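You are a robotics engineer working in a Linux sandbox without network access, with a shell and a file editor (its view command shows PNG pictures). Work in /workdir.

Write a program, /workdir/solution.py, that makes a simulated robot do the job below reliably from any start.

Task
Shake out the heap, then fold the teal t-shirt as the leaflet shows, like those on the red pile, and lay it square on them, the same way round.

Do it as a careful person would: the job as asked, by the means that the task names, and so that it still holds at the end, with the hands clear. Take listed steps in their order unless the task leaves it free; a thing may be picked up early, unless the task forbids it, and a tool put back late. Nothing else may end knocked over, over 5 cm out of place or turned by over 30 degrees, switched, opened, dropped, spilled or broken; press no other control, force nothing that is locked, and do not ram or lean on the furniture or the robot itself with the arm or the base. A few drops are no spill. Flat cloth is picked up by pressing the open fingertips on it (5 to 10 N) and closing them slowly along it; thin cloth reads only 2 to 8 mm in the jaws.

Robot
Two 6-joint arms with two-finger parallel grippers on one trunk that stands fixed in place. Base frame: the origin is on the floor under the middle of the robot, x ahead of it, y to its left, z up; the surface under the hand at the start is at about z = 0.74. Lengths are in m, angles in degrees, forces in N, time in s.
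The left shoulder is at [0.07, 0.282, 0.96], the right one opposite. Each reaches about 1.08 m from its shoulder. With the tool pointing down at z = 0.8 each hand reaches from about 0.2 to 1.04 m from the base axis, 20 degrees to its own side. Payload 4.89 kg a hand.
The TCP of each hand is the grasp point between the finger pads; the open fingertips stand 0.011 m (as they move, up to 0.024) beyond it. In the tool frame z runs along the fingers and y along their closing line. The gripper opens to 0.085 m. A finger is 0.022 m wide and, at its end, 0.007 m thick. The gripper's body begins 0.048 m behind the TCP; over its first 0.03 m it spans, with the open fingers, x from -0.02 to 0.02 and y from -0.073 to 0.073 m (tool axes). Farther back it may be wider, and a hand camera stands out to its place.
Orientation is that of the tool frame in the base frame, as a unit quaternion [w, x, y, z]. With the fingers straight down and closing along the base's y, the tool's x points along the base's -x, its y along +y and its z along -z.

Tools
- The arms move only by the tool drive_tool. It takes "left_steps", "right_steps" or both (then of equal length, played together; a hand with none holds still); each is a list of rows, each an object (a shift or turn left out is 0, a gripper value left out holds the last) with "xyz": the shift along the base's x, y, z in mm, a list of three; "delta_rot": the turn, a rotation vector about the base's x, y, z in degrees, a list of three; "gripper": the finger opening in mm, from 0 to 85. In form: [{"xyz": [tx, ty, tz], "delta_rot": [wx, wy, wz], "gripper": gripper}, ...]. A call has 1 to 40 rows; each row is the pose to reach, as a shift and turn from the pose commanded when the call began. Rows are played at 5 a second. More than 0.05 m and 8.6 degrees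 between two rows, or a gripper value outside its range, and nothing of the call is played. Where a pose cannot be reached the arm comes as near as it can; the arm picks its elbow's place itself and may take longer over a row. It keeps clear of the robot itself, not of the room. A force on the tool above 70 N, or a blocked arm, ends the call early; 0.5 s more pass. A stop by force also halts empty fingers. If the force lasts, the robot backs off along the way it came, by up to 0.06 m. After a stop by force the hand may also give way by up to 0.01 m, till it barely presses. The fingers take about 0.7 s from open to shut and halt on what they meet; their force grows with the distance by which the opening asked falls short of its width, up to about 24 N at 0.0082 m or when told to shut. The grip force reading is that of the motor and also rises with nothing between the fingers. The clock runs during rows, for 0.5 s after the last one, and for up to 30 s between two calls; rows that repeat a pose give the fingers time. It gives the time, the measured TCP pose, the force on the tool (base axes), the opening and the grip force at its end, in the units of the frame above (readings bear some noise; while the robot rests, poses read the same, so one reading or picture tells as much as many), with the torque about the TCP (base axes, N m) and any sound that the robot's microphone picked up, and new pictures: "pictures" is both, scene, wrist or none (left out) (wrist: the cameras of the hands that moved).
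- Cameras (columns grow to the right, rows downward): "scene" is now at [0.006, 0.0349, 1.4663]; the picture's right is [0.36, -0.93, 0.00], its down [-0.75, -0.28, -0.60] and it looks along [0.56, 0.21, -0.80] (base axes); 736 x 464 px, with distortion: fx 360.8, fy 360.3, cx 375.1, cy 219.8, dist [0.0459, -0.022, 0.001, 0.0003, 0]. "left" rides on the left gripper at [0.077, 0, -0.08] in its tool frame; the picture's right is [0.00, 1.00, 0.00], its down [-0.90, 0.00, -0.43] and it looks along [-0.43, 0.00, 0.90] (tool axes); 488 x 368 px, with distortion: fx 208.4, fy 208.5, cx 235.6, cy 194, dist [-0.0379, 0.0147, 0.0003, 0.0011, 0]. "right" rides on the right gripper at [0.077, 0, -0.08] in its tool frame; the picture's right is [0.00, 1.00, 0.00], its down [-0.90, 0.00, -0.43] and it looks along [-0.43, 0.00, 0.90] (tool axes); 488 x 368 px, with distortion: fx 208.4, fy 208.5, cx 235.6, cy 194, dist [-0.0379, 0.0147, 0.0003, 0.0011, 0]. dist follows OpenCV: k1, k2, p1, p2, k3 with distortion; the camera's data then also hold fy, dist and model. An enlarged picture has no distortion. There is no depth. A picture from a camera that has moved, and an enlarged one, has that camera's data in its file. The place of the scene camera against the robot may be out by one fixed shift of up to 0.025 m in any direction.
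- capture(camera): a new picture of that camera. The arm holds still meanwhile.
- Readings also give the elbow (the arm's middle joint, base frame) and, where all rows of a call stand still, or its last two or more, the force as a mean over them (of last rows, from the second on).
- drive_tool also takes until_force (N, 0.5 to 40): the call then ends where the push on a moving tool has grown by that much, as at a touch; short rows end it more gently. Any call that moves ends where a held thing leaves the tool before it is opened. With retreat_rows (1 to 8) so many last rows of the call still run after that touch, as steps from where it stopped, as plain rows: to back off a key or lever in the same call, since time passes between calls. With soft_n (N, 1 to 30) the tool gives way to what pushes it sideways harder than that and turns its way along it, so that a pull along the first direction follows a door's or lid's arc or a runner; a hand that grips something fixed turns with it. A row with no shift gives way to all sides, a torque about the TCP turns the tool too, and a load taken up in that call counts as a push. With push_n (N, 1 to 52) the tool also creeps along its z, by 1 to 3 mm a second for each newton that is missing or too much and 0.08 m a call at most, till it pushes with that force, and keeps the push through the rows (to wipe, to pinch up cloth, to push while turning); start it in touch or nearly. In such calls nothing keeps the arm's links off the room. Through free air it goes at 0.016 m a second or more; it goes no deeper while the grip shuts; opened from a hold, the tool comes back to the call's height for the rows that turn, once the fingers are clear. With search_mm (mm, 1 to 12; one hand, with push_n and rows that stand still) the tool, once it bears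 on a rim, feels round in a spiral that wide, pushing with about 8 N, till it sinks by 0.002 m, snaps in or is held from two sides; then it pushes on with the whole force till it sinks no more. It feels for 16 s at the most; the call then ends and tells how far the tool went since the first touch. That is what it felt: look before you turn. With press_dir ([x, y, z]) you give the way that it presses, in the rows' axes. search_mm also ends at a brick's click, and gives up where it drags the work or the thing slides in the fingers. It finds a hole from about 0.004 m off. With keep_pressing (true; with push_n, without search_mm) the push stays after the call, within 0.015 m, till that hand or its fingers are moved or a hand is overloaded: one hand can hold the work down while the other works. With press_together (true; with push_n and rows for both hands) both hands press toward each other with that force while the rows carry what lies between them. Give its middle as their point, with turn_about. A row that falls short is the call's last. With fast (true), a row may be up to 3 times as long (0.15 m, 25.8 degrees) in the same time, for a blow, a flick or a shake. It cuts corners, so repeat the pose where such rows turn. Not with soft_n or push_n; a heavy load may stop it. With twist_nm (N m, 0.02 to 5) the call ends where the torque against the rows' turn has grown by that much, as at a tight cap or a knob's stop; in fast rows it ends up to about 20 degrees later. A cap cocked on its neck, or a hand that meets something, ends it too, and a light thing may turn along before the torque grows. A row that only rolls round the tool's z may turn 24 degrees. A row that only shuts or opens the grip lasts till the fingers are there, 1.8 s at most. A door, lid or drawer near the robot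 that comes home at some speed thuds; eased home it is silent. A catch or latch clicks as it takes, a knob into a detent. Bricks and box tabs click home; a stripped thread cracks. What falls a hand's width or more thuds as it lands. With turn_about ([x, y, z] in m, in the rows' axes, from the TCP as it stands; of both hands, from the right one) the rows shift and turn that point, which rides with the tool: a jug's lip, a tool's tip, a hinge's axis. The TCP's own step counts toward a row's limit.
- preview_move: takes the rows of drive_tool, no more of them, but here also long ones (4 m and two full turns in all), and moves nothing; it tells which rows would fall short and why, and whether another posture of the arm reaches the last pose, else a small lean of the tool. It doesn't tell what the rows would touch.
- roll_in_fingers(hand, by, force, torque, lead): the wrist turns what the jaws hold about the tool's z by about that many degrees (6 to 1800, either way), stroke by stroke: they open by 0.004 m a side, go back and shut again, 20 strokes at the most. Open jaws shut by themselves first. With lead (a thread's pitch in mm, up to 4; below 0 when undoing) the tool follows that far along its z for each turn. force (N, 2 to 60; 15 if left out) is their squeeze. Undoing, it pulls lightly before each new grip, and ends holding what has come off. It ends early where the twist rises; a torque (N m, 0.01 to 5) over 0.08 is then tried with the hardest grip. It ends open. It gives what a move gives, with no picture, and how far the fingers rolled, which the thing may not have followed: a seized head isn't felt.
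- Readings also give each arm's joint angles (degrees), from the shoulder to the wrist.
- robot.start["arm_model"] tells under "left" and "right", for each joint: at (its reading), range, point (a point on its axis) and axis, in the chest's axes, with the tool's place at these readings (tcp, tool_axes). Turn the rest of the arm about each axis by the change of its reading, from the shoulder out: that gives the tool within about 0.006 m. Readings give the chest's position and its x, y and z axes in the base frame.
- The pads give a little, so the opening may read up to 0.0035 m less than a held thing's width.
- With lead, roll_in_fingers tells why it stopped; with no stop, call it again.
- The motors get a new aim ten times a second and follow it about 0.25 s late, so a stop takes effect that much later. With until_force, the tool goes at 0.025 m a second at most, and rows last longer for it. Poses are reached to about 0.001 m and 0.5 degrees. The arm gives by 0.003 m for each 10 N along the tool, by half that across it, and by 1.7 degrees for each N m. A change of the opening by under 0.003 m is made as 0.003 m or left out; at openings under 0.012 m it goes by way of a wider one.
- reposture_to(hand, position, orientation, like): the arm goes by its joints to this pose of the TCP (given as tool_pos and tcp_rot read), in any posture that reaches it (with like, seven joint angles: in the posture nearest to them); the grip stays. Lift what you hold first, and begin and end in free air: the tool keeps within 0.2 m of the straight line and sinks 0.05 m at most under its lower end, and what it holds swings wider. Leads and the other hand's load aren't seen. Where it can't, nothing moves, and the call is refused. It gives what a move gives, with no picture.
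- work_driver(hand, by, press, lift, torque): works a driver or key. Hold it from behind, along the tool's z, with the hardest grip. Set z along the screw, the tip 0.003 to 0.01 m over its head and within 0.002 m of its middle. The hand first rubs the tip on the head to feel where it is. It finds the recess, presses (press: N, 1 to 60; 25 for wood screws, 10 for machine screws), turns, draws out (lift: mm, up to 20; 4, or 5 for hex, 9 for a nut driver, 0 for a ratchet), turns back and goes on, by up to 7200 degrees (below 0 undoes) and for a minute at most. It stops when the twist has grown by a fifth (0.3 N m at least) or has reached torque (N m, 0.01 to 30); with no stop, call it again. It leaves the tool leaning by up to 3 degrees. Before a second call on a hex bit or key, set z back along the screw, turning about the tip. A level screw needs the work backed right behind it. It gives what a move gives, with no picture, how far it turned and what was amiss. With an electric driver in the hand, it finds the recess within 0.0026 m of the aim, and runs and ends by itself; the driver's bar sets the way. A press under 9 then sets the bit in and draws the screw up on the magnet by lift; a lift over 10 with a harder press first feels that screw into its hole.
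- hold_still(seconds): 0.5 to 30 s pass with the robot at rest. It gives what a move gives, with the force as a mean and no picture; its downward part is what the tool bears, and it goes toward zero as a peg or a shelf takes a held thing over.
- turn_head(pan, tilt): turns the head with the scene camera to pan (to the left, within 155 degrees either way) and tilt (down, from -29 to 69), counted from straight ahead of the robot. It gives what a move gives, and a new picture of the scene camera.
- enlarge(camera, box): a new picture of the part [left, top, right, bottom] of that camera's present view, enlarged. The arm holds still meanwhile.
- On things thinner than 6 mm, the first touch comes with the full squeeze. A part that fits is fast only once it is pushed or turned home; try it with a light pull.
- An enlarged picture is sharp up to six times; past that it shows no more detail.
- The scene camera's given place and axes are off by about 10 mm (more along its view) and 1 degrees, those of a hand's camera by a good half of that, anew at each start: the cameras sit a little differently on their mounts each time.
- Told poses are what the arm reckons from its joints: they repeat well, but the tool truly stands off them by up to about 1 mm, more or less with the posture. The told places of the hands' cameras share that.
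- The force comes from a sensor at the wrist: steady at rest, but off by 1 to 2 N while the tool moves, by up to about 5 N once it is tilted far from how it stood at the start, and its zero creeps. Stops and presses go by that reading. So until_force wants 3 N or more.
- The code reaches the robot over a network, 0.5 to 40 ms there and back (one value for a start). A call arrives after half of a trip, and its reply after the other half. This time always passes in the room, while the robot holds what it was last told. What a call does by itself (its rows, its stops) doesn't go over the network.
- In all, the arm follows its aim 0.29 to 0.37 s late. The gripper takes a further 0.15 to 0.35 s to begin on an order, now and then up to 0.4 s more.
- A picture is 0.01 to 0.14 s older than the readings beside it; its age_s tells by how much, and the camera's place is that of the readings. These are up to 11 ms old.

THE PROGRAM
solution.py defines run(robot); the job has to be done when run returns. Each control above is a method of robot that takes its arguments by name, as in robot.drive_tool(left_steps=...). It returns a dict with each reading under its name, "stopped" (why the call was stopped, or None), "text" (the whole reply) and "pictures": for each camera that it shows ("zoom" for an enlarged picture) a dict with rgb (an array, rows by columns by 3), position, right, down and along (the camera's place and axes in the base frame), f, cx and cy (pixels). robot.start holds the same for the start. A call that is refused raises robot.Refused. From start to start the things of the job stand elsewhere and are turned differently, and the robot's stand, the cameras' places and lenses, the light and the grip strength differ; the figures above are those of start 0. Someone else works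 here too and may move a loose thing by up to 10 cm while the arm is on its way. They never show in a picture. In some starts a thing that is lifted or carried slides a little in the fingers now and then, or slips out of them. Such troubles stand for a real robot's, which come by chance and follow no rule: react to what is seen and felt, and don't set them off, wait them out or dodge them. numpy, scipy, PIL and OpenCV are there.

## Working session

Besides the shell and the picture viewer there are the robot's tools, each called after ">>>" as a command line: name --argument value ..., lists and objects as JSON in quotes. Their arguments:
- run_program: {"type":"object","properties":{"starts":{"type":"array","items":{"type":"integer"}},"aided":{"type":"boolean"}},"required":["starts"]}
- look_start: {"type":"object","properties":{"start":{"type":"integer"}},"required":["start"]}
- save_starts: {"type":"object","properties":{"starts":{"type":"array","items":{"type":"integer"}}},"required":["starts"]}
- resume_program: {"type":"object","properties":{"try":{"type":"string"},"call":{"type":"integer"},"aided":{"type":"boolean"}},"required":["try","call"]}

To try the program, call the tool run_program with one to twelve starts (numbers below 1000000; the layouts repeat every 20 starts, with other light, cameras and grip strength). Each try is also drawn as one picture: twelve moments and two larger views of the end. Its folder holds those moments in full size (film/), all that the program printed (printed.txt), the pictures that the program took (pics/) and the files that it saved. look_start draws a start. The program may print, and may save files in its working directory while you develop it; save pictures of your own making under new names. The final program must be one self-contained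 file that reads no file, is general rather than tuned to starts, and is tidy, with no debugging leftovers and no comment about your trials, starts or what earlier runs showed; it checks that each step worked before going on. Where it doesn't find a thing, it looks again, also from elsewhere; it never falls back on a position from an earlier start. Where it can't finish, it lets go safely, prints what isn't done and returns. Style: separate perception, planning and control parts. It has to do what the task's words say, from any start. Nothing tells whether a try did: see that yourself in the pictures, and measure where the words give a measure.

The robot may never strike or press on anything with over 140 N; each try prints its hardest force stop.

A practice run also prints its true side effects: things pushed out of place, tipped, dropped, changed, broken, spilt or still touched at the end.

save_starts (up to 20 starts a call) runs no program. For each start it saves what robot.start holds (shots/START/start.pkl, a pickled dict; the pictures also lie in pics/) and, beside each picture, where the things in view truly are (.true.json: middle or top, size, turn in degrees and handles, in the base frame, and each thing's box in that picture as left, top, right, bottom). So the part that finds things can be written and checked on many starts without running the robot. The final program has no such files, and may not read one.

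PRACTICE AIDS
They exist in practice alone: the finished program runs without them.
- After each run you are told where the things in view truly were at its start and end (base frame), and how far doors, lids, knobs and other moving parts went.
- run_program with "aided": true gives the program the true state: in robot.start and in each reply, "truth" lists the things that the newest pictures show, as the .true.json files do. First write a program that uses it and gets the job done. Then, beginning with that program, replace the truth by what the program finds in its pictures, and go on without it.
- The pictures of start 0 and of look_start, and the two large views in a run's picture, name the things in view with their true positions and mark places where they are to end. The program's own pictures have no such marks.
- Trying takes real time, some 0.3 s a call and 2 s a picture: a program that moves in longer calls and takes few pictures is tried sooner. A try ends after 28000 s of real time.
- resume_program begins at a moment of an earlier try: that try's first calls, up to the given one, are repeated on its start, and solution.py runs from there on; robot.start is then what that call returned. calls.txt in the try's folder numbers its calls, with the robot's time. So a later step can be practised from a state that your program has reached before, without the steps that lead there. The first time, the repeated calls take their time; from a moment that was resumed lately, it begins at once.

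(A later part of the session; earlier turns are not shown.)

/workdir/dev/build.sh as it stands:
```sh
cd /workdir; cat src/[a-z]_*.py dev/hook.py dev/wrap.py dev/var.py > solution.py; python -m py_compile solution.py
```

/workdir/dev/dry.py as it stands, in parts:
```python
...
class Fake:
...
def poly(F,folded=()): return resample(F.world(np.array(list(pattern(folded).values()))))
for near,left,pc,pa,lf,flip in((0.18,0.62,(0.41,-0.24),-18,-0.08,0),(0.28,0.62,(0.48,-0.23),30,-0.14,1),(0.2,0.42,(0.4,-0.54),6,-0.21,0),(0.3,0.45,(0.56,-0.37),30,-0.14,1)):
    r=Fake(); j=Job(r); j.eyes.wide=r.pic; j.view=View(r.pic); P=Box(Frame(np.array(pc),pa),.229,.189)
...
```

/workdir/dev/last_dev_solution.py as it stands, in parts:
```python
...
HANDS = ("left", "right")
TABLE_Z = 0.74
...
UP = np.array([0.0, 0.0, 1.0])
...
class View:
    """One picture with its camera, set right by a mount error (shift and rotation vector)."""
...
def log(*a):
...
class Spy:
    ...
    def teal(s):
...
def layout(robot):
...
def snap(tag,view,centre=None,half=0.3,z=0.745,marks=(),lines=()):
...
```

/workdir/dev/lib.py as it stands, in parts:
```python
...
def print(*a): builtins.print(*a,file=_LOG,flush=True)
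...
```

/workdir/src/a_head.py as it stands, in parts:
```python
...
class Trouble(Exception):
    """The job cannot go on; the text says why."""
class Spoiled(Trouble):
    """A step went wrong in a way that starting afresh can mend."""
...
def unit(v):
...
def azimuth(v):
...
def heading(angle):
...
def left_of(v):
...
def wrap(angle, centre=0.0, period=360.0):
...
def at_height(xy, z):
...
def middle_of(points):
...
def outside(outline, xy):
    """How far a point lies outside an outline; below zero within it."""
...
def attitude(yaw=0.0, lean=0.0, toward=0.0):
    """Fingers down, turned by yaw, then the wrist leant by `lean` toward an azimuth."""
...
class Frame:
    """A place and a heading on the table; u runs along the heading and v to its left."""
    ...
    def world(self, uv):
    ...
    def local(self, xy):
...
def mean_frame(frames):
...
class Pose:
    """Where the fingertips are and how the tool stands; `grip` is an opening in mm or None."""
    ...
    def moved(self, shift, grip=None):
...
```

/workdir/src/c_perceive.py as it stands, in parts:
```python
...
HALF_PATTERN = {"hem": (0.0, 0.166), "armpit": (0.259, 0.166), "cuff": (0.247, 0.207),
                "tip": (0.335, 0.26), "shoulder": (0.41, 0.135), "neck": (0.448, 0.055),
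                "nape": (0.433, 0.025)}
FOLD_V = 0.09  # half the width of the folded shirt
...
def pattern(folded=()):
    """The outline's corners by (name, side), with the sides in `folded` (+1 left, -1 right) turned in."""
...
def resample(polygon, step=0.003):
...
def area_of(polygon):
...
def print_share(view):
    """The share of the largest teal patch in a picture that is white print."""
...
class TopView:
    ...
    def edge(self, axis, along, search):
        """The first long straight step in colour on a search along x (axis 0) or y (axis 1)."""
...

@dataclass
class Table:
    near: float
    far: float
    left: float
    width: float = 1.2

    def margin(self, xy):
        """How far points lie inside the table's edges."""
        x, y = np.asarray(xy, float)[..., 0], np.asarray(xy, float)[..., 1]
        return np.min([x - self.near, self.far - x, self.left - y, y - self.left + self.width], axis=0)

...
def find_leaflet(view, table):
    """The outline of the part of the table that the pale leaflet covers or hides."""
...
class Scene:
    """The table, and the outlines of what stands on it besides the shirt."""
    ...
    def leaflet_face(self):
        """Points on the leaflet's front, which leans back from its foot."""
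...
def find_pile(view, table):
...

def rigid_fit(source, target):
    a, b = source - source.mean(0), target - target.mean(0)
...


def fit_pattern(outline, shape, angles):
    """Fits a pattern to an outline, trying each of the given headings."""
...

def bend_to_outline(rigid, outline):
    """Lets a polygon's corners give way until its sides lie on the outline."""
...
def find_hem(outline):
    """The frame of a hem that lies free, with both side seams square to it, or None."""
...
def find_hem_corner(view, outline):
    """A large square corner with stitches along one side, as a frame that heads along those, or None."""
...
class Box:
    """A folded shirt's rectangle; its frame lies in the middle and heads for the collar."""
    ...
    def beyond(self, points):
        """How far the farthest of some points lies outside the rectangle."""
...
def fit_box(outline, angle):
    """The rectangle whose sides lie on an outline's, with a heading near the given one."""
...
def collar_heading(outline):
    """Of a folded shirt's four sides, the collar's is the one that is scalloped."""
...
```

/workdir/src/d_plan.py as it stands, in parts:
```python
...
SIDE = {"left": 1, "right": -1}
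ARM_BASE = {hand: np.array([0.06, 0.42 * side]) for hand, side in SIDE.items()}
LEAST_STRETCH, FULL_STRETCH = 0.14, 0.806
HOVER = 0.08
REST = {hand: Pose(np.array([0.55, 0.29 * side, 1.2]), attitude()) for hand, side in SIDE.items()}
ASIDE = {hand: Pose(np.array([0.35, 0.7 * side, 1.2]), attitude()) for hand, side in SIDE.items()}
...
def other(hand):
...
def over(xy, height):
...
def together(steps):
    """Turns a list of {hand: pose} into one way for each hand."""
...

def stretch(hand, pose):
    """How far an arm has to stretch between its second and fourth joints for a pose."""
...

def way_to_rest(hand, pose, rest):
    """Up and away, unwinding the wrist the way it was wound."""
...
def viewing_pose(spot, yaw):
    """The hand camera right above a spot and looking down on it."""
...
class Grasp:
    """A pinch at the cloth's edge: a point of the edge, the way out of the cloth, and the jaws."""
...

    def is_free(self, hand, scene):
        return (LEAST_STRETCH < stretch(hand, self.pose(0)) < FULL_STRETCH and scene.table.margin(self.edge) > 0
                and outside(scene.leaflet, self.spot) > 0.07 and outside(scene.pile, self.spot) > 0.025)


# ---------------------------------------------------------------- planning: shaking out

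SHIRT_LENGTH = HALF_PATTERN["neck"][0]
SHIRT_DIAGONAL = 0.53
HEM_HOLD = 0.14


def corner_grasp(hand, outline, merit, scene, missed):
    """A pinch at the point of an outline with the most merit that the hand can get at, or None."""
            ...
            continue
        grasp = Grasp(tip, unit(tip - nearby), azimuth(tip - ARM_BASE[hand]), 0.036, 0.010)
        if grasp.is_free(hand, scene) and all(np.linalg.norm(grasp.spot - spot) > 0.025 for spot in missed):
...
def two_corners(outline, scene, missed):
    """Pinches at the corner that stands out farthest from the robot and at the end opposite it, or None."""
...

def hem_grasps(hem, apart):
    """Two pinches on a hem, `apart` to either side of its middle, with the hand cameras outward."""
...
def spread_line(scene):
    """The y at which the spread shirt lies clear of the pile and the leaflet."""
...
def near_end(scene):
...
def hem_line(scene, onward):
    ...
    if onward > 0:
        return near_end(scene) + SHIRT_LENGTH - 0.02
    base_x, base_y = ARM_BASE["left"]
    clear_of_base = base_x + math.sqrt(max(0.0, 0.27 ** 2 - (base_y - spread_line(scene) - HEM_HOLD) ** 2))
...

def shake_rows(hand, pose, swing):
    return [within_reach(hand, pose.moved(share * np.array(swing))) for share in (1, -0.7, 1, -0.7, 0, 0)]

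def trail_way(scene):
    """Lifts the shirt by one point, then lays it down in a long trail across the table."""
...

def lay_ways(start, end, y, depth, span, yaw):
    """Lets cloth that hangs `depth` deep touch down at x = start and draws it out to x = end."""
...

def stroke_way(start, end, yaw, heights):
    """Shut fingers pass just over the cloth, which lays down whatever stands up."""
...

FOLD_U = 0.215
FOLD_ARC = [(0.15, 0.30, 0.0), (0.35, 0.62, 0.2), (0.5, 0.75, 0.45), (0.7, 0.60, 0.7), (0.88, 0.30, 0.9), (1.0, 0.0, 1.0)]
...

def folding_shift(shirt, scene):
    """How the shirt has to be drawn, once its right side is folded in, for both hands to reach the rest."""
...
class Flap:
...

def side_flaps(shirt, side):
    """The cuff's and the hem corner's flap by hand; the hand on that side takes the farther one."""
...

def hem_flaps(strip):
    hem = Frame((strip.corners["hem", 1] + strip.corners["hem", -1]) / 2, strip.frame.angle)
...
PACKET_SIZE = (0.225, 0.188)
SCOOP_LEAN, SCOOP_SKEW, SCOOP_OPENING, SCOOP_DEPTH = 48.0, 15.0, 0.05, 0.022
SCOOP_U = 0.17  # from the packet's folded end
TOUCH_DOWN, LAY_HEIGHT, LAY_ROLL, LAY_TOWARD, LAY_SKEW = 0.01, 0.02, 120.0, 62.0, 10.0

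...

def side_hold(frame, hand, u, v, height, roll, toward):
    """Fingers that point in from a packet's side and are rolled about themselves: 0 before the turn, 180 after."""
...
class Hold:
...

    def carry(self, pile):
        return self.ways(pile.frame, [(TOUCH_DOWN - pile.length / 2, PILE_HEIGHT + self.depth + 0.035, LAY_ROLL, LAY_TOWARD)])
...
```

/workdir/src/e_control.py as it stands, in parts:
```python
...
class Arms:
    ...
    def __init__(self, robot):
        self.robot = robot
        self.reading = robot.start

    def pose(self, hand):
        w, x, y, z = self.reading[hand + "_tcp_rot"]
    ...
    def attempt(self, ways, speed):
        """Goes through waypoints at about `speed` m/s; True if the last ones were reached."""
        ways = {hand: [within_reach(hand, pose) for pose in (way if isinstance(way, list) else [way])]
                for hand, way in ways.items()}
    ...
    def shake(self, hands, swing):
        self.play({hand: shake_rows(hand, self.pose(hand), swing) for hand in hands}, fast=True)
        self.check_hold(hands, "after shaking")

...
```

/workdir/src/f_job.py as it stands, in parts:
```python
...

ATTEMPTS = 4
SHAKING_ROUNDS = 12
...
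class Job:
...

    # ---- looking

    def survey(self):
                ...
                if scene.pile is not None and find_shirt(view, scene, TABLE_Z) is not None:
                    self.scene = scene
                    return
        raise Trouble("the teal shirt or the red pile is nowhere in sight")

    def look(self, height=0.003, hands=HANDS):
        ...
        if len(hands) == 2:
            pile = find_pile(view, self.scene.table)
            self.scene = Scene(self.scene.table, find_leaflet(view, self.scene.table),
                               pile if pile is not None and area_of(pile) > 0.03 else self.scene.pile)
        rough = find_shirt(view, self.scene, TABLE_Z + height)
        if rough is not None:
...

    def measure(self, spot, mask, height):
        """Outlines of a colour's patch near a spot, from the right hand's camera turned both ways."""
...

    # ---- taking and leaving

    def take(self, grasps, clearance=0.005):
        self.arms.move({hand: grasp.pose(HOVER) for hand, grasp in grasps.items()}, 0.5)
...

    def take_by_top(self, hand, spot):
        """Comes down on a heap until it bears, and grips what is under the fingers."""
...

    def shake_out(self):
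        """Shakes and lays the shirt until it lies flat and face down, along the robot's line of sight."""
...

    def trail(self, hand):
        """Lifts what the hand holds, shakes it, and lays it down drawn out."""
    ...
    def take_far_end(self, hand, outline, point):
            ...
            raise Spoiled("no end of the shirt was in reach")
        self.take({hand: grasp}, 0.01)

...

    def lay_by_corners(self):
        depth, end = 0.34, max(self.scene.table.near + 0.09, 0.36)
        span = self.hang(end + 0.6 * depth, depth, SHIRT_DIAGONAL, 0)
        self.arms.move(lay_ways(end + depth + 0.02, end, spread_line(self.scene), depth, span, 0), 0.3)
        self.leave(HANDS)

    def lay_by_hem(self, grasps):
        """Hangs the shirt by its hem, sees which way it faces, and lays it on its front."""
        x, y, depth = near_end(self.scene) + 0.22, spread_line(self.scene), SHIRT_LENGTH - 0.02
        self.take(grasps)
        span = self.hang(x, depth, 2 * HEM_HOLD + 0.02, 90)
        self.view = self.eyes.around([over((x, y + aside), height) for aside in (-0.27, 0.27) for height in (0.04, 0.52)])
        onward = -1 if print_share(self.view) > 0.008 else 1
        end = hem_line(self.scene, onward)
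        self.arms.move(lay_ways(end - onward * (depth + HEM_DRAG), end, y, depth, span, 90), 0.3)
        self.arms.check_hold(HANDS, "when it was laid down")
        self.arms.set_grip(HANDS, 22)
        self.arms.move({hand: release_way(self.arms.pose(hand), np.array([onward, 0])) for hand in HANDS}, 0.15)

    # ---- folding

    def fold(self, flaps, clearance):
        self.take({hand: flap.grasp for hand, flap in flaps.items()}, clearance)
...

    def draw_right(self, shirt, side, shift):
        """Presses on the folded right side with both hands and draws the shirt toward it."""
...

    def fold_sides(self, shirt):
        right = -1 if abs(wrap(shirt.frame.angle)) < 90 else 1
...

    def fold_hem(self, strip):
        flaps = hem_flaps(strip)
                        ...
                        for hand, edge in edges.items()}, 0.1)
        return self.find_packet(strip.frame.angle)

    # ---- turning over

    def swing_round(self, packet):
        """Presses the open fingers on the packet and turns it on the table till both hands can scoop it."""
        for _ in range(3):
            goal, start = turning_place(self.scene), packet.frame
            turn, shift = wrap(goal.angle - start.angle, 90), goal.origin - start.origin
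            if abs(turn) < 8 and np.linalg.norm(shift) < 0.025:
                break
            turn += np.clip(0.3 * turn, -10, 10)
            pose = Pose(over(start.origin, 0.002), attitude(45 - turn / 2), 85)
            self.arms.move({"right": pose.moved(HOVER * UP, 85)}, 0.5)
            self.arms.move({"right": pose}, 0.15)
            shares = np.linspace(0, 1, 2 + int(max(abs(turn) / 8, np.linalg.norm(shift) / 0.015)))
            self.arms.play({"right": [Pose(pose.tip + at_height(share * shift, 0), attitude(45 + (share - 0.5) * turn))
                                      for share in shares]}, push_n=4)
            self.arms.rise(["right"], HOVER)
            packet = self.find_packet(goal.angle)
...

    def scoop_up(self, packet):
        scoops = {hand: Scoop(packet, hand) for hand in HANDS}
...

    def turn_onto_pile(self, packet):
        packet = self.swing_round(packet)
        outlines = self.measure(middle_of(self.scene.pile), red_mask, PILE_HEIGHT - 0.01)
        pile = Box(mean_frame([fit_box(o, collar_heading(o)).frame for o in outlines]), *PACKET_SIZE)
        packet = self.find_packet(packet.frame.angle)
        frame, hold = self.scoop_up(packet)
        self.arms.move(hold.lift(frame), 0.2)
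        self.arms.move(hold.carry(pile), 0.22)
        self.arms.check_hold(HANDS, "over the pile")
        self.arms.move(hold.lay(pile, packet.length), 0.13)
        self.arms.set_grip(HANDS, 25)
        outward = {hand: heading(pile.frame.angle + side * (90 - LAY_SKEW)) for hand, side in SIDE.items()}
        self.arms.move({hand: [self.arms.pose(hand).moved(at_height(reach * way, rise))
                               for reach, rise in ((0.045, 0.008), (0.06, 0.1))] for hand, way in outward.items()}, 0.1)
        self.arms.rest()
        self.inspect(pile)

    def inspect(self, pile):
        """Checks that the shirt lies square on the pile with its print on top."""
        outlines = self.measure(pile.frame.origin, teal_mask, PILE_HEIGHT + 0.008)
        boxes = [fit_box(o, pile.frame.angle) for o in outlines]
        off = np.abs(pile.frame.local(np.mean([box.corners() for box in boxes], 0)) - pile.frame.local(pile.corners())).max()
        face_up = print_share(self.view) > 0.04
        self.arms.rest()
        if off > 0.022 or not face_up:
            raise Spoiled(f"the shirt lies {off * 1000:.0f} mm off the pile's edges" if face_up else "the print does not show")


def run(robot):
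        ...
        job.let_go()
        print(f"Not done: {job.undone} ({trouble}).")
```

```bash
cd /workdir && cp -r src src_009 && python - <<'EOF'
def sub(s,a,b):
    assert s.count(a)==1,(s.count(a),a); return s.replace(a,b)
def between(s,a,b,new):
    i=s.index(a); j=s.index(b,i) if b else len(s); return s[:i]+new+s[j:]
# ---------------- perception
p='src/c_perceive.py'; s=open(p).read()
s=between(s,'@dataclass\nclass Fit:','def rigid_fit','''@dataclass
class Fit:
    """The pattern laid over an outline: as a whole (frame) and corner by corner."""
    outline: np.ndarray
    frame: Frame
    corners: dict
    misfit: float         # the gap between outline and rigid pattern that 97 % of the body stays under
    sleeve_misfit: float  # the largest such gap at a sleeve that is not folded in


''')
s=between(s,'def fit_pattern','def bend_to_outline','''def fit_pattern(outline, folded, angles):
    """Fits the pattern with these sides folded to an outline, trying each of the given headings."""
    shape = pattern(folded)
    corners = np.array(list(shape.values()))
    model = resample(corners)
    model_tree, outline_tree = spatial.cKDTree(model), spatial.cKDTree(outline)
    best = None
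    for angle in angles:
        frame = Frame(outline.mean(0) - Frame(np.zeros(2), angle).world(model.mean(0)), angle)
        for _ in range(25):
            gap_out, to_model = model_tree.query(frame.local(outline))
            gap_in, to_outline = outline_tree.query(frame.world(model))
            gaps = np.r_[gap_out, gap_in]
            close = gaps < max(0.004, 3 * np.median(gaps))
            frame = rigid_fit(np.vstack([model[to_model], model])[close],
                              np.vstack([outline, outline[to_outline]])[close])
        score = np.minimum(gaps, 0.03).mean()
        if best is None or score < best[0]:
            best = (score, frame, gaps)
    _, frame, gaps = best
    u, v = np.vstack([frame.local(outline), model]).T
    sleeves = (u > 0.2) & (np.abs(v) > 0.14) & ~np.isin(np.sign(v), folded)
    bent = bend_to_outline(frame.world(corners), outline)
    return Fit(outline, frame, dict(zip(shape, bent)), np.percentile(gaps[~sleeves], 97), gaps[sleeves].max(initial=0))


''')
open(p,'w').write(s)
# ---------------- planning
p='src/d_plan.py'; s=open(p).read()
s=sub(s,'HOVER = 0.08\n','ARM_CLEARANCE = 0.085  # from the middle of the wrist\'s links to the leaflet\nHOVER = 0.08\n')
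s=between(s,'def stretch(','def way_to_rest','''def wrist_links(hand, pose):
    """The middles of an arm's last links, from the fourth joint on, and the heading of its plane."""
    along = pose.rot.apply([0, 0, 1])
    wrist = pose.tcp - 0.242 * along
    reach = wrist[:2] - ARM_BASE[hand]
    out = heading(azimuth(reach) + SIDE[hand] * math.degrees(math.asin(min(1.0, 0.134 / np.hypot(*reach)))))
    fourth = wrist - 0.1 * unit(np.cross(along, at_height(left_of(out), 0)))
    aside = SIDE[hand] * at_height(left_of(out), 0)
    return np.array([fourth, fourth + 0.09 * aside, fourth + 0.17 * aside, wrist, pose.tcp - 0.12 * along]), out


def stretch(hand, pose):
    """How far an arm has to stretch between its second and fourth joints for a pose."""
    links, out = wrist_links(hand, pose)
    return math.hypot((links[0, :2] - ARM_BASE[hand]) @ out, links[0, 2] - 0.96)


def clearance(hand, pose, obstacle):
    return spatial.distance.cdist(wrist_links(hand, pose)[0], obstacle).min(initial=math.inf)


def within_reach(hand, pose, obstacle):
    """The same fingertips, with the wrist leant toward the arm's base as little as reach and room take."""
    toward = azimuth(ARM_BASE[hand] - pose.tip[:2])
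    for lean in range(0, 61, 2):
        leant = replace(pose, rot=attitude(0, lean, toward) * attitude().inv() * pose.rot)
        if stretch(hand, leant) < FULL_STRETCH and clearance(hand, leant, obstacle) > ARM_CLEARANCE:
            return leant
    raise Spoiled("a place was out of reach")


''')
s=between(s,'    def is_free(','# ---------------------------------------------------------------- planning: shaking','''    def is_free(self, hand, scene):
        return (LEAST_STRETCH < stretch(hand, self.pose(0)) < FULL_STRETCH and scene.table.margin(self.edge) > 0
                and clearance(hand, self.pose(0), scene.leaflet_face) > ARM_CLEARANCE - 0.02
                and outside(scene.leaflet, self.spot) > 0.07 and outside(scene.pile, self.spot) > 0.025)


''')
s=sub(s,'HEM_HOLD = 0.14\n','HEM_HOLD = 0.14\nHEM_DEPTH = SHIRT_LENGTH - 0.02  # how deep the shirt hangs from its hem\nDRAG = 0.04\n')
s=sub(s,'def corner_grasp(hand, outline, merit, scene, missed):','def corner_grasp(hand, outline, merit, scene, missed, yaw=0):')
s=sub(s,'azimuth(tip - ARM_BASE[hand]), 0.036, 0.010)','azimuth(tip - ARM_BASE[hand]) / 2 - SIDE[hand] * yaw, 0.036, 0.010)')
s=sub(s,'def hem_grasps(','''def hem_corners(outline, corner, scene, missed):
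    """Pinches at a corner of the hem and at where the hem must end, or None."""
    ends = sorted(corner.world([[0, 0], [2 * HALF_PATTERN["hem"][1] + 0.02, 0]]), key=lambda xy: -xy[1])
    grasps = {hand: corner_grasp(hand, outline, -np.linalg.norm(outline - end, axis=1), scene, missed, 60)
              for hand, end in zip(HANDS, ends)}
    if all(grasps.values()):
        gap = grasps["left"].spot - grasps["right"].spot
        if gap[1] > 0.05 and 0.2 < np.linalg.norm(gap) < 0.34:
            return grasps
    return None


def hem_grasps(''')
s=sub(s,'''        return near_end(scene) + SHIRT_LENGTH - 0.02
''','''        ridge = scene.leaflet_face[np.argmax(scene.leaflet_face @ [0, 1, 1])]
        nearest = max(scene.table.near, 0.2) + HEM_DEPTH + DRAG
        return max(nearest, min(near_end(scene) + HEM_DEPTH, ridge[0] - 0.07))
''')
s=between(s,'def shake_rows','def trail_way','')
s=between(s,'def lay_ways','def stroke_way','''def lay_steps(start, end, y, depth, span, yaw):
    """Lets cloth that hangs `depth` deep touch down at x = start and draws it out to x = end."""
    return [curtain(start + share * (end - start), y, rise * depth + 0.022, span, yaw)
            for share, rise in ((0.0, 1.02), (0.14, 0.87), (0.55, 0.38), (0.93, 0.02), (1.0, 0.0))]


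def hem_lay_ways(x, onward, span, scene):
    """Rests the sleeves on the shirt's back first, so that they come on top when it is laid on its front."""
    y, end = spread_line(scene), hem_line(scene, onward)
    back = [curtain(x + onward * ahead, y, rise * HEM_DEPTH + 0.022, span, 90)
            for ahead, rise in ((0.14, 1.02), (-0.14, 0.4), (-0.16, 0.75))]
    return together(back), together(lay_steps(end - onward * (HEM_DEPTH + DRAG), end, y, HEM_DEPTH, span, 90))


''')
s=sub(s,'FOLD_U = 0.215','FOLD_U = 0.21')
s=between(s,'def side_flaps','def hem_flaps','''def cuff_grasp(shirt, side):
    """A pinch where the outline crosses the sleeve's middle line."""
    sleeve = Frame(shirt.frame.world([0.34, 0.15 * side]), shirt.frame.angle + 113 * side)
    out, aside = sleeve.local(shirt.outline).T
    k = np.argmin(np.abs(aside) + (out < -0.05))
    along = unit(np.subtract(*shirt.outline.take([k + 8, k - 8], axis=0, mode="wrap")))
    return Grasp(shirt.outline[k], left_of(along) * np.sign(left_of(along) @ heading(sleeve.angle)))


def side_flaps(shirt, side):
    """The cuff's and the hem corner's flap by hand; the hand on that side takes the farther one."""
    line = Frame(shirt.frame.world([0, side * FOLD_V]), shirt.frame.angle - 90 * side)
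    corner = shirt.corners["hem", side] + shirt.frame.turn([0.016, 0])
    sleeve = Flap(cuff_grasp(shirt, side), line, 0.014, 25, 0.02)
    hem = Flap(Grasp(corner, shirt.frame.turn([0, side])), line, 0.006, 15, 0.02)
    own = "left" if shirt.frame.turn([0, side])[1] > 0 else "right"
    sleeve_hand = own if sleeve.grasp.edge[0] > hem.grasp.edge[0] else other(own)
    return {sleeve_hand: sleeve, other(sleeve_hand): hem}


''')
s=sub(s,'= 48.0, 15.0, 0.05, 0.022','= 55.0, 15.0, 0.042, 0.014')
s=sub(s,'TOUCH_DOWN, LAY_HEIGHT, LAY_ROLL, LAY_TOWARD, LAY_SKEW = 0.01, 0.02, 120.0, 62.0, 10.0','''LAY_HEIGHT, LAY_SKEW = 0.02, 10.0
LAY_PATH = [(0.015, -0.01, 170, 75), (0.055, -0.035, 170, 78)]  # from the folded end, over the hanging depth
RELEASE_OPENING = 13
SMOOTHING = [(0.075, 0.03), (0.02, 0.02)]
SMOOTHING_HEIGHT = 0.02''')
s=between(s,'    def carry(',None,'''    def lay_steps(self, pile):
        end = self.depth - PACKET_SIZE[0] / 2
        return [*((u - pile.length / 2, PILE_HEIGHT + self.depth + h, *rest) for u, h, *rest in LAY_PATH),
                (end - 0.022, PILE_HEIGHT + LAY_HEIGHT + 0.025, 180 - LAY_SKEW, 90 - LAY_SKEW),
                (end, PILE_HEIGHT + LAY_HEIGHT, 180 - LAY_SKEW, 90 - LAY_SKEW)]

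    def carry(self, pile):
        u, height, roll, toward = self.lay_steps(pile)[0]
        beside = Frame(pile.frame.world([0.03, 0.2]), pile.frame.angle)
        first, last = (self.ways(frame, [(u, height + 0.02, roll, toward)]) for frame in (beside, pile.frame))
        return {hand: first[hand] + last[hand] for hand in HANDS}

    def lay(self, pile):
        """Sets the folded end on the pile's and rolls the packet down toward the pile's collar."""
        return self.ways(pile.frame, self.lay_steps(pile))


def smoothing_ways(pile):
    """Both hands stroke the shirt on the pile from its middle outward."""
    steps = [(u, v, PILE_HEIGHT + SMOOTHING_HEIGHT + rise) for u, inner in SMOOTHING
             for v, rise in ((inner, 0.04), (inner, 0), (0.1, 0), (0.11, 0.04))]
    return {hand: [side_hold(pile.frame, hand, *step, 180, 90) for step in steps] for hand in HANDS}
''')
open(p,'w').write(s)
# ---------------- control
p='src/e_control.py'; s=open(p).read()
s=sub(s,'        self.reading = robot.start\n','        self.reading = robot.start\n        self.obstacle = np.zeros((0, 3))  # points that the wrists keep clear of\n')
s=sub(s,'within_reach(hand, pose) for pose in (way if isinstance(way, list) else [way])]','within_reach(hand, pose, self.obstacle) for pose in (way if isinstance(way, list) else [way])]')
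s=sub(s,'''        self.play({hand: shake_rows(hand, self.pose(hand), swing) for hand in hands}, fast=True)
''','''        self.play({hand: [within_reach(hand, self.pose(hand).moved(share * np.array(swing)), self.obstacle)
                          for share in (1, -0.7, 1, -0.7, 0, 0)] for hand in hands}, fast=True)
''')
open(p,'w').write(s)
# ---------------- job
p='src/f_job.py'; s=open(p).read()
s=between(s,'ATTEMPTS = 4','    # ---- looking','''MOST_STEPS = 45
HEAD_PANS = (3, 28, -22)
FLAT_MISFIT = 0.014
PACKET_SLACK = 0.003


class Job:
    """Looks at the shirt before each step, and does what its shape then calls for."""

    def __init__(self, robot):
        self.arms, self.eyes = Arms(robot), Eyes(robot)
        self.scene = None
        self.view = None
        self.pile = None      # the pile's rectangle as the hand camera measured it
        self.folds = 0        # folds begun since the shirt lay flat
        self.heading = 0.0    # where its collar points
        self.hem_lays = 0     # lays by the whole hem in a row
        self.failures = 0     # spoiled steps in a row
        self.missed = []      # spots where a pinch came up empty since the shirt was last lifted
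        self.done = False

    def do(self):
        self.survey()
        for _ in range(MOST_STEPS):
            try:
                self.step()
                self.failures, self.missed = 0, []
            except Spoiled:
                self.failures += 1
                self.let_go()
            if self.done:
                return
        raise Trouble("too many steps went wrong")

    def step(self):
        outline = self.look(0.01 if self.folds == 3 else 0.003)
        shape = self.recognise(outline)
        if shape is None or self.failures >= 3:
            self.shake_out(outline)
        elif self.folds < 2:
            self.fold_side(shape)
        elif self.folds == 2:
            self.fold_hem(shape)
        elif not is_placed(shape, self.scene):
            self.swing_round(shape)
        elif not self.pile:
            self.measure_pile()
        else:
            self.turn_onto_pile(shape)

    def recognise(self, outline):
        """The shirt's neat shape after the last fold or, if that did not come off, before it; else None."""
        for self.folds in sorted({self.folds, max(self.folds - 1, 0), 0}, reverse=True):
            shape = self.as_packet(outline) if self.folds == 3 else self.as_flat(outline)
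            if shape:
                self.heading = shape.frame.angle
                return shape
        return None

    def as_flat(self, outline):
        right = right_side(self.heading)
        shirt = fit_pattern(outline, [right, -right][:self.folds], [self.heading] if self.folds else (0, 180))
        if self.folds:
            return shirt if shirt.misfit < FLAT_MISFIT + 0.008 else None
        flat = shirt.misfit < FLAT_MISFIT and (shirt.sleeve_misfit < 0.03 or self.hem_lays >= 2)
        return shirt if flat and abs(wrap(shirt.frame.angle, 0, 180)) < 20 and print_share(self.view) < 0.005 else None

    def as_packet(self, outline):
        packet = fit_box(outline, self.heading)
        off_size = np.abs(np.subtract((packet.length, packet.width), PACKET_SIZE)).max()
        return packet if off_size < 0.022 and packet.beyond(outline) < 0.018 else None

''')
s=sub(s,'''                    self.scene = scene
                    return
''','''                    self.scene, self.pile = scene, None
                    return
''')
s=sub(s,'''            pile = find_pile(view, self.scene.table)
            self.scene = Scene(self.scene.table, find_leaflet(view, self.scene.table),
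                               pile if pile is not None and area_of(pile) > 0.03 else self.scene.pile)
''','''            self.update_scene(view)
''')
s=sub(s,'''    def measure(self, spot, mask, height):''','''    def update_scene(self, view):
        table, pile = self.scene.table, find_pile(view, self.scene.table)
        if pile is None or area_of(pile) < 0.03:
            pile = self.scene.pile
        if spatial.distance.directed_hausdorff(pile, self.scene.pile)[0] > 0.008:
            self.pile = None
        self.scene = Scene(table, find_leaflet(view, table), pile)
        self.arms.obstacle = self.scene.leaflet_face

    def measure(self, spot, mask, height):''')
s=sub(s,'''    # ---- taking and leaving
''','''    def measure_pile(self):
        outlines = self.measure(middle_of(self.scene.pile), red_mask, PILE_HEIGHT - 0.01)
        self.pile = Box(mean_frame([fit_box(o, collar_heading(o)).frame for o in outlines]), *PACKET_SIZE)

    # ---- taking and leaving
''')
s=between(s,'    def take(self','    def take_by_top','''    def pinch(self, grasps, height):
        """Gives the hands whose pinch came up empty."""
        self.arms.move({hand: grasp.pose(HOVER) for hand, grasp in grasps.items()}, 0.5)
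        self.arms.move({hand: grasp.pose(height) for hand, grasp in grasps.items()}, 0.15)
        self.arms.pinch({hand: grasp.width * 1000 for hand, grasp in grasps.items()})
        return [hand for hand in grasps if not self.arms.holds(hand)]

    def take(self, grasps):
        """Pinches crumpled cloth; where the fingers come up empty, once more, wider and farther in."""
        empty = self.pinch(grasps, 0.01)
        if empty:
            self.missed += [grasps[hand].spot for hand in empty]
            self.arms.rise(empty, HOVER)
            self.pinch({hand: replace(grasps[hand], width=0.05, rim=grasps[hand].rim + 0.012) for hand in empty}, 0.015)
        self.arms.check_hold(grasps, "after a pinch")

''')
s=between(s,'    def shake_out(','    def trail(','''    def shake_out(self, outline):
        """One round of shaking and laying, by the best hold that the shirt offers."""
        self.folds, hem_lays, self.hem_lays = 0, self.hem_lays, 0
        hem, corner = find_hem(outline), find_hem_corner(self.view, outline)
        spread = area_of(outline) > 0.055
        if hem and abs(wrap(hem.angle, 0, 180)) < 50 and self.are_free(grasps := hem_grasps(hem, HEM_HOLD)):
            self.lay_by_hem(grasps)
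            self.hem_lays = hem_lays + 1
        elif spread and corner and (grasps := hem_corners(outline, corner, self.scene, self.missed)):
            self.lay_by_hem(grasps)
        elif spread and (grasps := two_corners(outline, self.scene, self.missed)):
            self.take(grasps)
            self.lay_by_corners()
        else:
            self.find_two_ends(outline)
            self.lay_by_corners()

    def are_free(self, grasps):
        return all(grasp.is_free(hand, self.scene) for hand, grasp in grasps.items())

''')
s=sub(s,'self.take({hand: grasp}, 0.01)','self.take({hand: grasp})')
s=between(s,'    def lay_by_corners','    # ---- folding','''    def lay_by_corners(self):
        depth, end = 0.34, max(self.scene.table.near + 0.07, 0.35)
        span = self.hang(end + 0.6 * depth, depth, SHIRT_DIAGONAL, 0)
        self.arms.move(together(lay_steps(end + depth + DRAG, end, spread_line(self.scene), depth, span, 0)), 0.3)
        self.leave(HANDS)

    def lay_by_hem(self, grasps):
        """Hangs the shirt by its hem, sees which way it faces, and lays it on its front."""
        x, y = near_end(self.scene) + 0.22, spread_line(self.scene)
        self.take(grasps)
        span = self.hang(x, HEM_DEPTH, 2 * HEM_HOLD + 0.02, 90)
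        self.view = self.eyes.around([over((x, y + aside), height) for aside in (-0.27, 0.27) for height in (0.04, 0.52)])
        onward = -1 if print_share(self.view) > 0.008 else 1
        for ways in hem_lay_ways(x, onward, span, self.scene):
            self.arms.move(ways, 0.3)
        self.arms.check_hold(HANDS, "when it was laid down")
        self.arms.set_grip(HANDS, 22)
        self.arms.move({hand: release_way(self.arms.pose(hand), np.array([onward, 0])) for hand in HANDS}, 0.15)

''')
s=between(s,'    def fold(self','    def draw_right','''    def fold(self, flaps, height):
        if self.pinch({hand: flap.grasp for hand, flap in flaps.items()}, height):
            raise Spoiled("a pinch came up empty")
        self.folds += 1
        self.arms.move({hand: flap.way() for hand, flap in flaps.items()}, 0.17)
        self.arms.check_hold(flaps, "at the end of a fold")
        self.arms.set_grip(flaps, 22)
        self.arms.move({hand: release_way(self.arms.pose(hand), heading(flap.line.angle))
                        for hand, flap in flaps.items()}, 0.12)

    def fold_side(self, shirt):
        """Folds in the side on the robot's right first; the other once both hands can reach it."""
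        right = right_side(shirt.frame.angle)
        if self.folds and (shift := folding_shift(shirt, self.scene)) is not None:
            self.draw_right(shirt, right, shift)
            return
        flaps = side_flaps(shirt, -right if self.folds else right)
        self.fold(flaps, 0.005)
        hand, sleeve = next(iter(flaps.items()))
        self.arms.move({hand: sleeve.stroke(CUFF_STROKE)}, 0.12)

''')
s=between(s,'    def fold_sides','    def fold_hem','')
s=sub(s,'        return self.find_packet(strip.frame.angle)\n','')
s=between(s,'    def swing_round','    def scoop_up','''    def swing_round(self, packet):
        """Presses the open fingers on the packet and turns it on the table till both hands can scoop it."""
        goal, start = turning_place(self.scene), packet.frame
        turn, shift = wrap(goal.angle - start.angle, 90), goal.origin - start.origin
        turn += np.clip(0.3 * turn, -10, 10)
        pose = Pose(over(start.origin, 0.002), attitude(45 - turn / 2), 85)
        self.arms.move({"right": pose.moved(HOVER * UP, 85)}, 0.5)
        self.arms.move({"right": pose}, 0.15)
        self.heading = goal.angle
        shares = np.linspace(0, 1, 2 + int(max(abs(turn) / 8, np.linalg.norm(shift) / 0.015)))
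        self.arms.play({"right": [Pose(pose.tip + at_height(share * shift, 0), attitude(45 + (share - 0.5) * turn))
                                  for share in shares]}, push_n=4)
        self.arms.rise(["right"], HOVER)

''')
s=between(s,'    def turn_onto_pile','    def inspect','''    def turn_onto_pile(self, packet):
        frame, hold = self.scoop_up(packet)
        self.arms.move(hold.lift(frame), 0.2)
        self.arms.move(hold.carry(self.pile), 0.22)
        self.arms.check_hold(HANDS, "over the pile")
        self.lay_down(hold)
        self.slip_out()
        self.smooth()
        self.arms.rest()
        self.inspect(self.pile)

    def lay_down(self, hold):
        self.arms.move(hold.lay(self.pile), 0.13)

    def slip_out(self):
        """Draws the loosened fingers out sideways, which pulls the front smooth."""
        self.arms.set_grip(HANDS, RELEASE_OPENING)
        outward = {hand: heading(self.pile.frame.angle + side * (90 - LAY_SKEW)) for hand, side in SIDE.items()}
        ways = {hand: [self.arms.pose(hand).moved(at_height(reach * way, rise))
                       for reach, rise in ((0.05, 0.004), (0.06, 0.06))] for hand, way in outward.items()}
        if not self.arms.attempt(ways, 0.06):
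            self.arms.move(ways, 0.06)

    def smooth(self):
        if SMOOTHING:
            self.arms.move(smoothing_ways(self.pile), 0.1)

''')
s=sub(s,'''if face_up else "the print does not show")
''','''if face_up else "the print does not show")
        self.done = True
''')
s=sub(s,'''        print(f"Not done: {job.undone} ({trouble}).")''','''        print(f"Not done: the shirt is not {'' if job.folds == 3 else 'folded or '}neatly on the pile ({trouble}).")''')
open(p,'w').write(s)
p='src/d_plan.py'; s=open(p).read()
s=sub(s,'def folding_shift(','''def right_side(angle):
    """The side (+1 its left, -1 its right) that a shirt with this heading has on the robot's right."""
    return -1 if abs(wrap(angle)) < 90 else 1


def folding_shift(''')
s=sub(s,'def side_hold(','''def is_placed(packet, scene):
    goal = turning_place(scene)
    return abs(wrap(goal.angle - packet.frame.angle)) < 8 and np.linalg.norm(goal.origin - packet.frame.origin) < 0.025


def side_hold(''')
open(p,'w').write(s)
EOF
cat > dev/wrap.py <<'EOF'

# ---- development only: tracing
class TimeUp(BaseException): pass
def _trace(cls,name,before=None,after=None):
    f=getattr(cls,name)
    def g(self,*a,**k):
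        log('>',name,*[x for x in a if isinstance(x,(int,float,str))])
        if before: before(self,*a,**k)
        try: r=f(self,*a,**k)
        except Trouble as e: log('!!',name,e); raise
        if after: after(self,r,*a,**k)
        return r
    setattr(cls,name,g)
_STAGE=['heap']
def _stage(n): return lambda *a,**k:_STAGE.__setitem__(0,n)
def _looked(s,o,*a,**k):
    small=_STAGE[0] in('packet','twist'); snap(_STAGE[0],s.view,middle_of(o),0.16 if small else 0.33,0.75 if small else 0.743); log('  area %.3f'%area_of(o),middle_of(o),'print %.3f'%print_share(s.view))
_trace(Job,'look',after=_looked)
_trace(Job,'survey',after=lambda s,r:log('  cal',s.eyes.error*1000,s.scene.table,'pile left',s.scene.pile[:,1].max(),'leaflet left',s.scene.leaflet[:,1].max(initial=-1),'ridge',s.scene.leaflet_face[11]))
for n,t in(('find_two_ends','trail'),('lay_by_corners','spread'),('lay_by_hem','flat'),('fold_side','side'),('draw_right','slid'),('fold_hem','packet'),('swing_round','twist'),('let_go','heap')): _trace(Job,n,before=_stage(t))
_trace(Job,'step')
_fp=fit_pattern
def fit_pattern(o,f,a):
    r=_fp(o,f,a); log('  fit',f,'misfit %.4f sleeves %.3f'%(r.misfit,r.sleeve_misfit),r.frame.origin,round(r.frame.angle,1)); return r
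_trace(Job,'as_packet',after=lambda s,b,o:log('  ',fit_box(o,s.heading),'beyond %.3f'%fit_box(o,s.heading).beyond(o),bool(b)))
_trace(Job,'hang',after=lambda s,r,x,depth,*a:(log('  span',r),snap('curtain',s.eyes.around([over((x,spread_line(s.scene)+d),h) for d in(-.3,.3) for h in(0,depth+.12)]))))
_trace(Job,'scoop_up',after=lambda s,r,b:(log('  ',r),snap('held',s.eyes.around([over(c,0.02) for c in replace(b,length=.3,width=.34).corners()]))))
_trace(Job,'measure',after=lambda s,r,spot,mask,h:(snap('end' if mask is teal_mask else 'pile',s.view,spot,0.16,TABLE_Z+h),log('  ',[fit_box(o,collar_heading(o)) for o in r],print_share(s.view))))
def _pile_view(s,tag,h=0.06):
    v=s.eyes.around([over(c,z) for c in replace(s.pile,length=.27,width=.24).corners() for z in(0.03,h)]); snap(tag,v); t=s.arms.robot.teal()
    if t: log('  ONPILE',tag,'box',(s.pile.frame.local(np.array(t['corners']))*1000).round().tolist(),'neck',(s.pile.frame.local(np.array(t['neck']))*1000).round(),'hem',(s.pile.frame.local(np.array(t['own_corners'][:2]))*1000).round().tolist(),'top',t['top_z'])
def _lay_down(s,hold):
    W=hold.lay(s.pile); s.arms.move({h:w[:2] for h,w in W.items()},0.13); _pile_view(s,'touch',0.2); s.arms.move({h:w[2:] for h,w in W.items()},0.13); _pile_view(s,'laid')
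Job.lay_down=_lay_down
_trace(Job,'slip_out',after=lambda s,r:_pile_view(s,'slipped'))
_trace(Job,'inspect',before=lambda s,p:(_pile_view(s,'endhead'),log('  PILE',p)))
_tp=Job.turn_onto_pile
def _once(s,p):
    try: _tp(s,p)
    except Spoiled as e:
        log('!! turn',e)
        if ONCE: raise TimeUp()
        raise
Job.turn_onto_pile=_once
_run=run
def run(robot):
    robot=Spy(robot); k=layout(robot); V=dict(COMMON,**VAR.get(k,{})); log(k,V); robot.cap=V.pop('cap',1e9); globals().update(V)
    try: _run(robot)
    except TimeUp: log('TIME UP')
    except Exception:
        import traceback; log(traceback.format_exc())
    log('END')
EOF
cat > dev/var.py <<'EOF'
COMMON=dict(ONCE=True,cap=175)
VAR={3:dict(LAY_PATH=[(0.04,-0.015,185,75),(0.065,-0.035,180,78)],RELEASE_OPENING=25,SCOOP_DEPTH=0.008),
 13:dict(LAY_PATH=[(0.035,-0.005,165,75),(0.075,-0.03,168,78)],RELEASE_OPENING=12,SMOOTHING_HEIGHT=0.016),
 8:dict(LAY_PATH=[(0.045,-0.02,205,75),(0.075,-0.04,190,78)],RELEASE_OPENING=15,SCOOP_LEAN=62.0,SCOOP_OPENING=0.036,SCOOP_DEPTH=0.012),
 5:dict(LAY_PATH=[(-0.005,0.015,90,70),(0.035,-0.012,100,72)],RELEASE_OPENING=9,SMOOTHING_HEIGHT=0.024),
 12:dict(LAY_PATH=[(0.0,0.01,120,70),(0.045,-0.02,130,72)],RELEASE_OPENING=18,SCOOP_DEPTH=0.004,SMOOTHING=[(0.085,0.045),(0.05,0.02),(-0.01,0.02)]),
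 16:dict(LAY_PATH=[(0.005,-0.005,170,75),(0.05,-0.035,170,78)],RELEASE_OPENING=13,SCOOP_LEAN=62.0,SCOOP_OPENING=0.042,SCOOP_DEPTH=0.006,SMOOTHING_HEIGHT=0.014),
 14:dict(LAY_PATH=[(-0.025,-0.035,150,75),(0.04,-0.04,155,78)],RELEASE_OPENING=12,SCOOP_OPENING=0.034,SCOOP_DEPTH=0.014),
 19:dict(LAY_PATH=[(0.015,0.0,150,75),(0.055,-0.03,155,78)],RELEASE_OPENING=25,SCOOP_DEPTH=0.01,SMOOTHING=[(0.06,0.02)],SMOOTHING_HEIGHT=0.017)}
EOF
python - <<'EOF'
p='/workdir/dev/dry.py'; s=open(p).read()
i=s.index('for near,left'); 
s=s[:i]+'''exec(open('dev/var.py').read())
_wr=within_reach
def within_reach(h,p,o):
    r=_wr(h,p,o); a=np.degrees((r.rot*p.rot.inv()).magnitude())
    if a>1 and clearance(h,p,o)<ARM_CLEARANCE: print('    leant',h,round(a),p.tip.round(2),'gap %.3f'%clearance(h,p,o),[f.name for f in __import__('traceback').extract_stack()][-7:-3])
    return r
for near,left,pc,pa,lc,la,flip in((0.204,0.6,(0.41,-0.237),-18,(0.731,-0.302),9,0),(0.204,0.6,(0.41,-0.237),-18,(0.731,-0.302),9,1),(0.28,0.62,(0.48,-0.23),30,(0.818,-0.356),-4,1),(0.2,0.42,(0.4,-0.54),6,(0.783,-0.426),5,0),(0.3,0.45,(0.56,-0.37),30,(0.84,-0.349),-2,1),(0.2,0.45,(0.46,-0.363),3,(0.766,-0.338),-5,0),(0.2,0.45,(0.479,-0.402),-23,(0.761,-0.515),-3,0),(0.2,0.6,(0.411,-0.362),-9,(0.749,-0.272),2,1)):
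    r=Fake(); j=Job(r); j.eyes.wide=r.pic; j.view=View(r.pic); P=Box(Frame(np.array(pc),pa),.229,.189)
    j.scene=Scene(Table(near,near+.7,left),resample(Box(Frame(np.array(lc),la),.193,.42).corners(),0.01),resample(P.corners())); j.arms.obstacle=j.scene.leaflet_face
    y=spread_line(j.scene); x0=hem_line(j.scene,1 if flip else -1)+(0.025 if flip else -0.025); F=Frame(np.array([x0,y]),180*flip); print('case',near,y,F,'gap %.3f'%clearance('right',Pose(over((.722,.024),0),attitude()),j.arms.obstacle))
    heap=resample(np.array([[near+.12,.2],[near+.12,.38],[near+.33,.38],[near+.33,.2]])); tr=resample(np.array([[near+.24,.35],[near+.14,0.1],[near+.24,-.06],[near+.34,0.1]]))
    rt=1 if flip else -1; sh=folding_shift(fit_pattern(poly(F,[rt]),[rt],[F.angle]),j.scene); F2=Frame(F.origin+(0 if sh is None else sh),F.angle)
    B=Box(Frame(F2.world([.33,0]),F.angle),.225,.188); T=Box(turning_place(j.scene),.225,.188)
    diag=resample(np.array([[.36,y+.24],[.36,y-.24],[.68,y-.12],[.62,y+.12]]))
    seq=[heap,tr,tr,diag,resample(np.array([[.68,y+.166],[.68,y-.166],[.45,y-.166],[.36,y-.25],[.36,y+.25],[.45,y+.166]])),poly(F),poly(F,[rt])]+([poly(F2,[rt])] if sh is not None else [])+[poly(F2,[1,-1]),resample(B.corners())]+([] if is_placed(B,j.scene) else [resample(T.corners())])+[resample(T.corners())]
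    def look(height=0,hands=HANDS): j.arms.rest(hands); return seq.pop(0)
    def measure(spot,mask,h):
        for yaw in(-80,100): pose=viewing_pose(spot,yaw); j.arms.move({"right": [replace(pose, rot=attitude(10)), pose] if yaw > 0 else pose}, 0.6)
        return [resample(P.corners())]*2
    j.look=look; j.measure=measure; j.survey=lambda:None; collar_heading=lambda o:pa; find_hem_corner=lambda v,o:None
    shares=[0.0 if flip else 0.02,0,0.1]; print_share=lambda v:shares.pop(0)
    while not j.done: j.step()
    print('done',r.t,len(seq))
'''
open(p,'w').write(s)
EOF
sh dev/build.sh && python dev/dry.py
```

```text
case 0.204 0.17263925265707358 Frame(origin=array([0.3277371 , 0.17263925]), angle=0) gap 0.048
    leant right 2 [ 0.64 -0.05  0.82] gap 0.085 ['step', 'fold_side', 'fold', 'pinch']
    leant right 34 [ 0.64 -0.05  0.74] gap 0.064 ['step', 'fold_side', 'fold', 'pinch']
    leant right 18 [0.69 0.12 0.75] gap 0.051 ['<module>', 'step', 'fold_side', 'draw_right']Traceback (most recent call last):
  File "/workdir/dev/dry.py", line 50, in <module>
    while not j.done: j.step()
                      ~~~~~~^^
  File "<string>", line 1136, in step
  File "<string>", line 1367, in fold_side
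  File "<string>", line 1380, in draw_right
  File "<string>", line 980, in play
  File "/workdir/dev/dry.py", line 20, in drive_tool
    assert np.linalg.norm(p-lp)<0.05*m and np.degrees((q*lr.inv()).magnitude())<8.6*m,(p-lp,fast)
           ^^^^^^^^^^^^^^^^^^^^^^^^^^^^^^^^^^^^^^^^^^^^^^^^^^^^^^^^^^^^^^^^^^^^^^^^^^
AssertionError: (array([0.00563282, 0.00482436, 0.00117464]), False)
```

```bash
cd /workdir && cat > dev/ed.py <<'EOF'
class F:
    def __init__(s,n):
        import glob; s.p=glob.glob(f'/workdir/src/{n}_*.py')[0] if len(n)==1 else n; s.s=open(s.p).read()
    def sub(s,a,b):
        assert s.s.count(a)==1,(s.s.count(a),a); s.s=s.s.replace(a,b); return s
    def between(s,a,b,new):
        i=s.s.index(a); j=s.s.index(b,i) if b else len(s.s); s.s=s.s[:i]+new+s.s[j:]; return s
    def __enter__(s): return s
    def __exit__(s,e,*a):
        if not e: open(s.p,'w').write(s.s)
EOF
PYTHONPATH=dev python - <<'EOF'
from ed import F
with F('d') as f:
    f.sub('fourth + 0.17 * aside','fourth + 0.15 * aside').sub('ARM_CLEARANCE = 0.085','ARM_CLEARANCE = 0.072').sub('ARM_CLEARANCE - 0.02','ARM_CLEARANCE - 0.015')
    f.between('def within_reach','def way_to_rest','''def within_reach(hand, pose, obstacle):
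    """The same fingertips, with the wrist leant as little as the arm's reach and the room for it take."""
    directions = (azimuth(ARM_BASE[hand] - pose.tip[:2]), 180, 135, 90)
    for lean, toward in itertools.product(range(0, 61, 2), directions):
        leant = replace(pose, rot=attitude(0, lean, toward) * attitude().inv() * pose.rot)
        if stretch(hand, leant) < FULL_STRETCH and clearance(hand, leant, obstacle) > ARM_CLEARANCE:
            return leant
    raise Spoiled("a place was out of reach")


''')
with F('a') as f: f.sub('import math\n','import itertools\nimport math\n')
with F('f') as f:
    f.sub('for u in (0.07, 0.36))','for u in (0.11, 0.33))')
    f.sub('''        self.arms.play({hand: [pose.moved(at_height(share * shift, 0)) for share in np.linspace(0, 1, 10)]
                        for hand, pose in poses.items()}, push_n=4)''','''        self.arms.play({hand: [self.arms.pose(hand).moved(at_height(share * shift, 0)) for share in np.linspace(0, 1, 10)]
                        for hand in HANDS}, push_n=4)''')
EOF
sh dev/build.sh && python dev/dry.py
```

```text
case 0.204 0.17263925265707358 Frame(origin=array([0.3277371 , 0.17263925]), angle=0) gap 0.052
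    leant right 4 [ 0.64 -0.05  0.74] gap 0.064 ['step', 'fold_side', 'fold', 'pinch']
    leant right 2 [0.72 0.01 0.76] gap 0.071 ['<module>', 'step', 'fold_hem']
done 187.2999999999999 0
case 0.204 0.17263925265707358 Frame(origin=array([0.697     , 0.17263925]), angle=180) gap 0.052
done 184.09999999999994 0
case 0.28 0.19408940065762942 Frame(origin=array([0.773    , 0.1940894]), angle=180) gap 0.163
done 182.6999999999999 0
case 0.2 0.05 Frame(origin=array([0.285, 0.05 ]), angle=0) gap 0.122
done 180.59999999999994 0
case 0.3 0.11399557862888396 Frame(origin=array([0.793     , 0.11399558]), angle=180) gap 0.176
    leant right 2 [ 0.64 -0.42  0.8 ] gap 0.066 ['<module>', 'step', 'turn_onto_pile', 'lay_down']
    leant right 6 [ 0.68 -0.45  0.81] gap 0.064 ['<module>', 'step', 'turn_onto_pile']
done 183.49999999999994 0
case 0.2 0.1290013255751819 Frame(origin=array([0.30382895, 0.12900133]), angle=0) gap 0.119
done 187.69999999999993 0
case 0.2 0.05 Frame(origin=array([0.285, 0.05 ]), angle=0) gap 0.189
done 179.99999999999994 0
case 0.2 0.19123987510580143 Frame(origin=array([0.74021053, 0.19123988]), angle=180) gap 0.087
    leant right 2 [0.76 0.05 0.78] gap 0.068 ['<module>', 'step', 'shake_out', 'lay_by_hem']
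done 184.69999999999993 0
```

```bash
cd /workdir && sed -i 's/COMMON=dict(ONCE=True,cap=175)/COMMON=dict(ONCE=True,cap=195)/' dev/var.py && sh dev/build.sh
```

```text
(no output)
```

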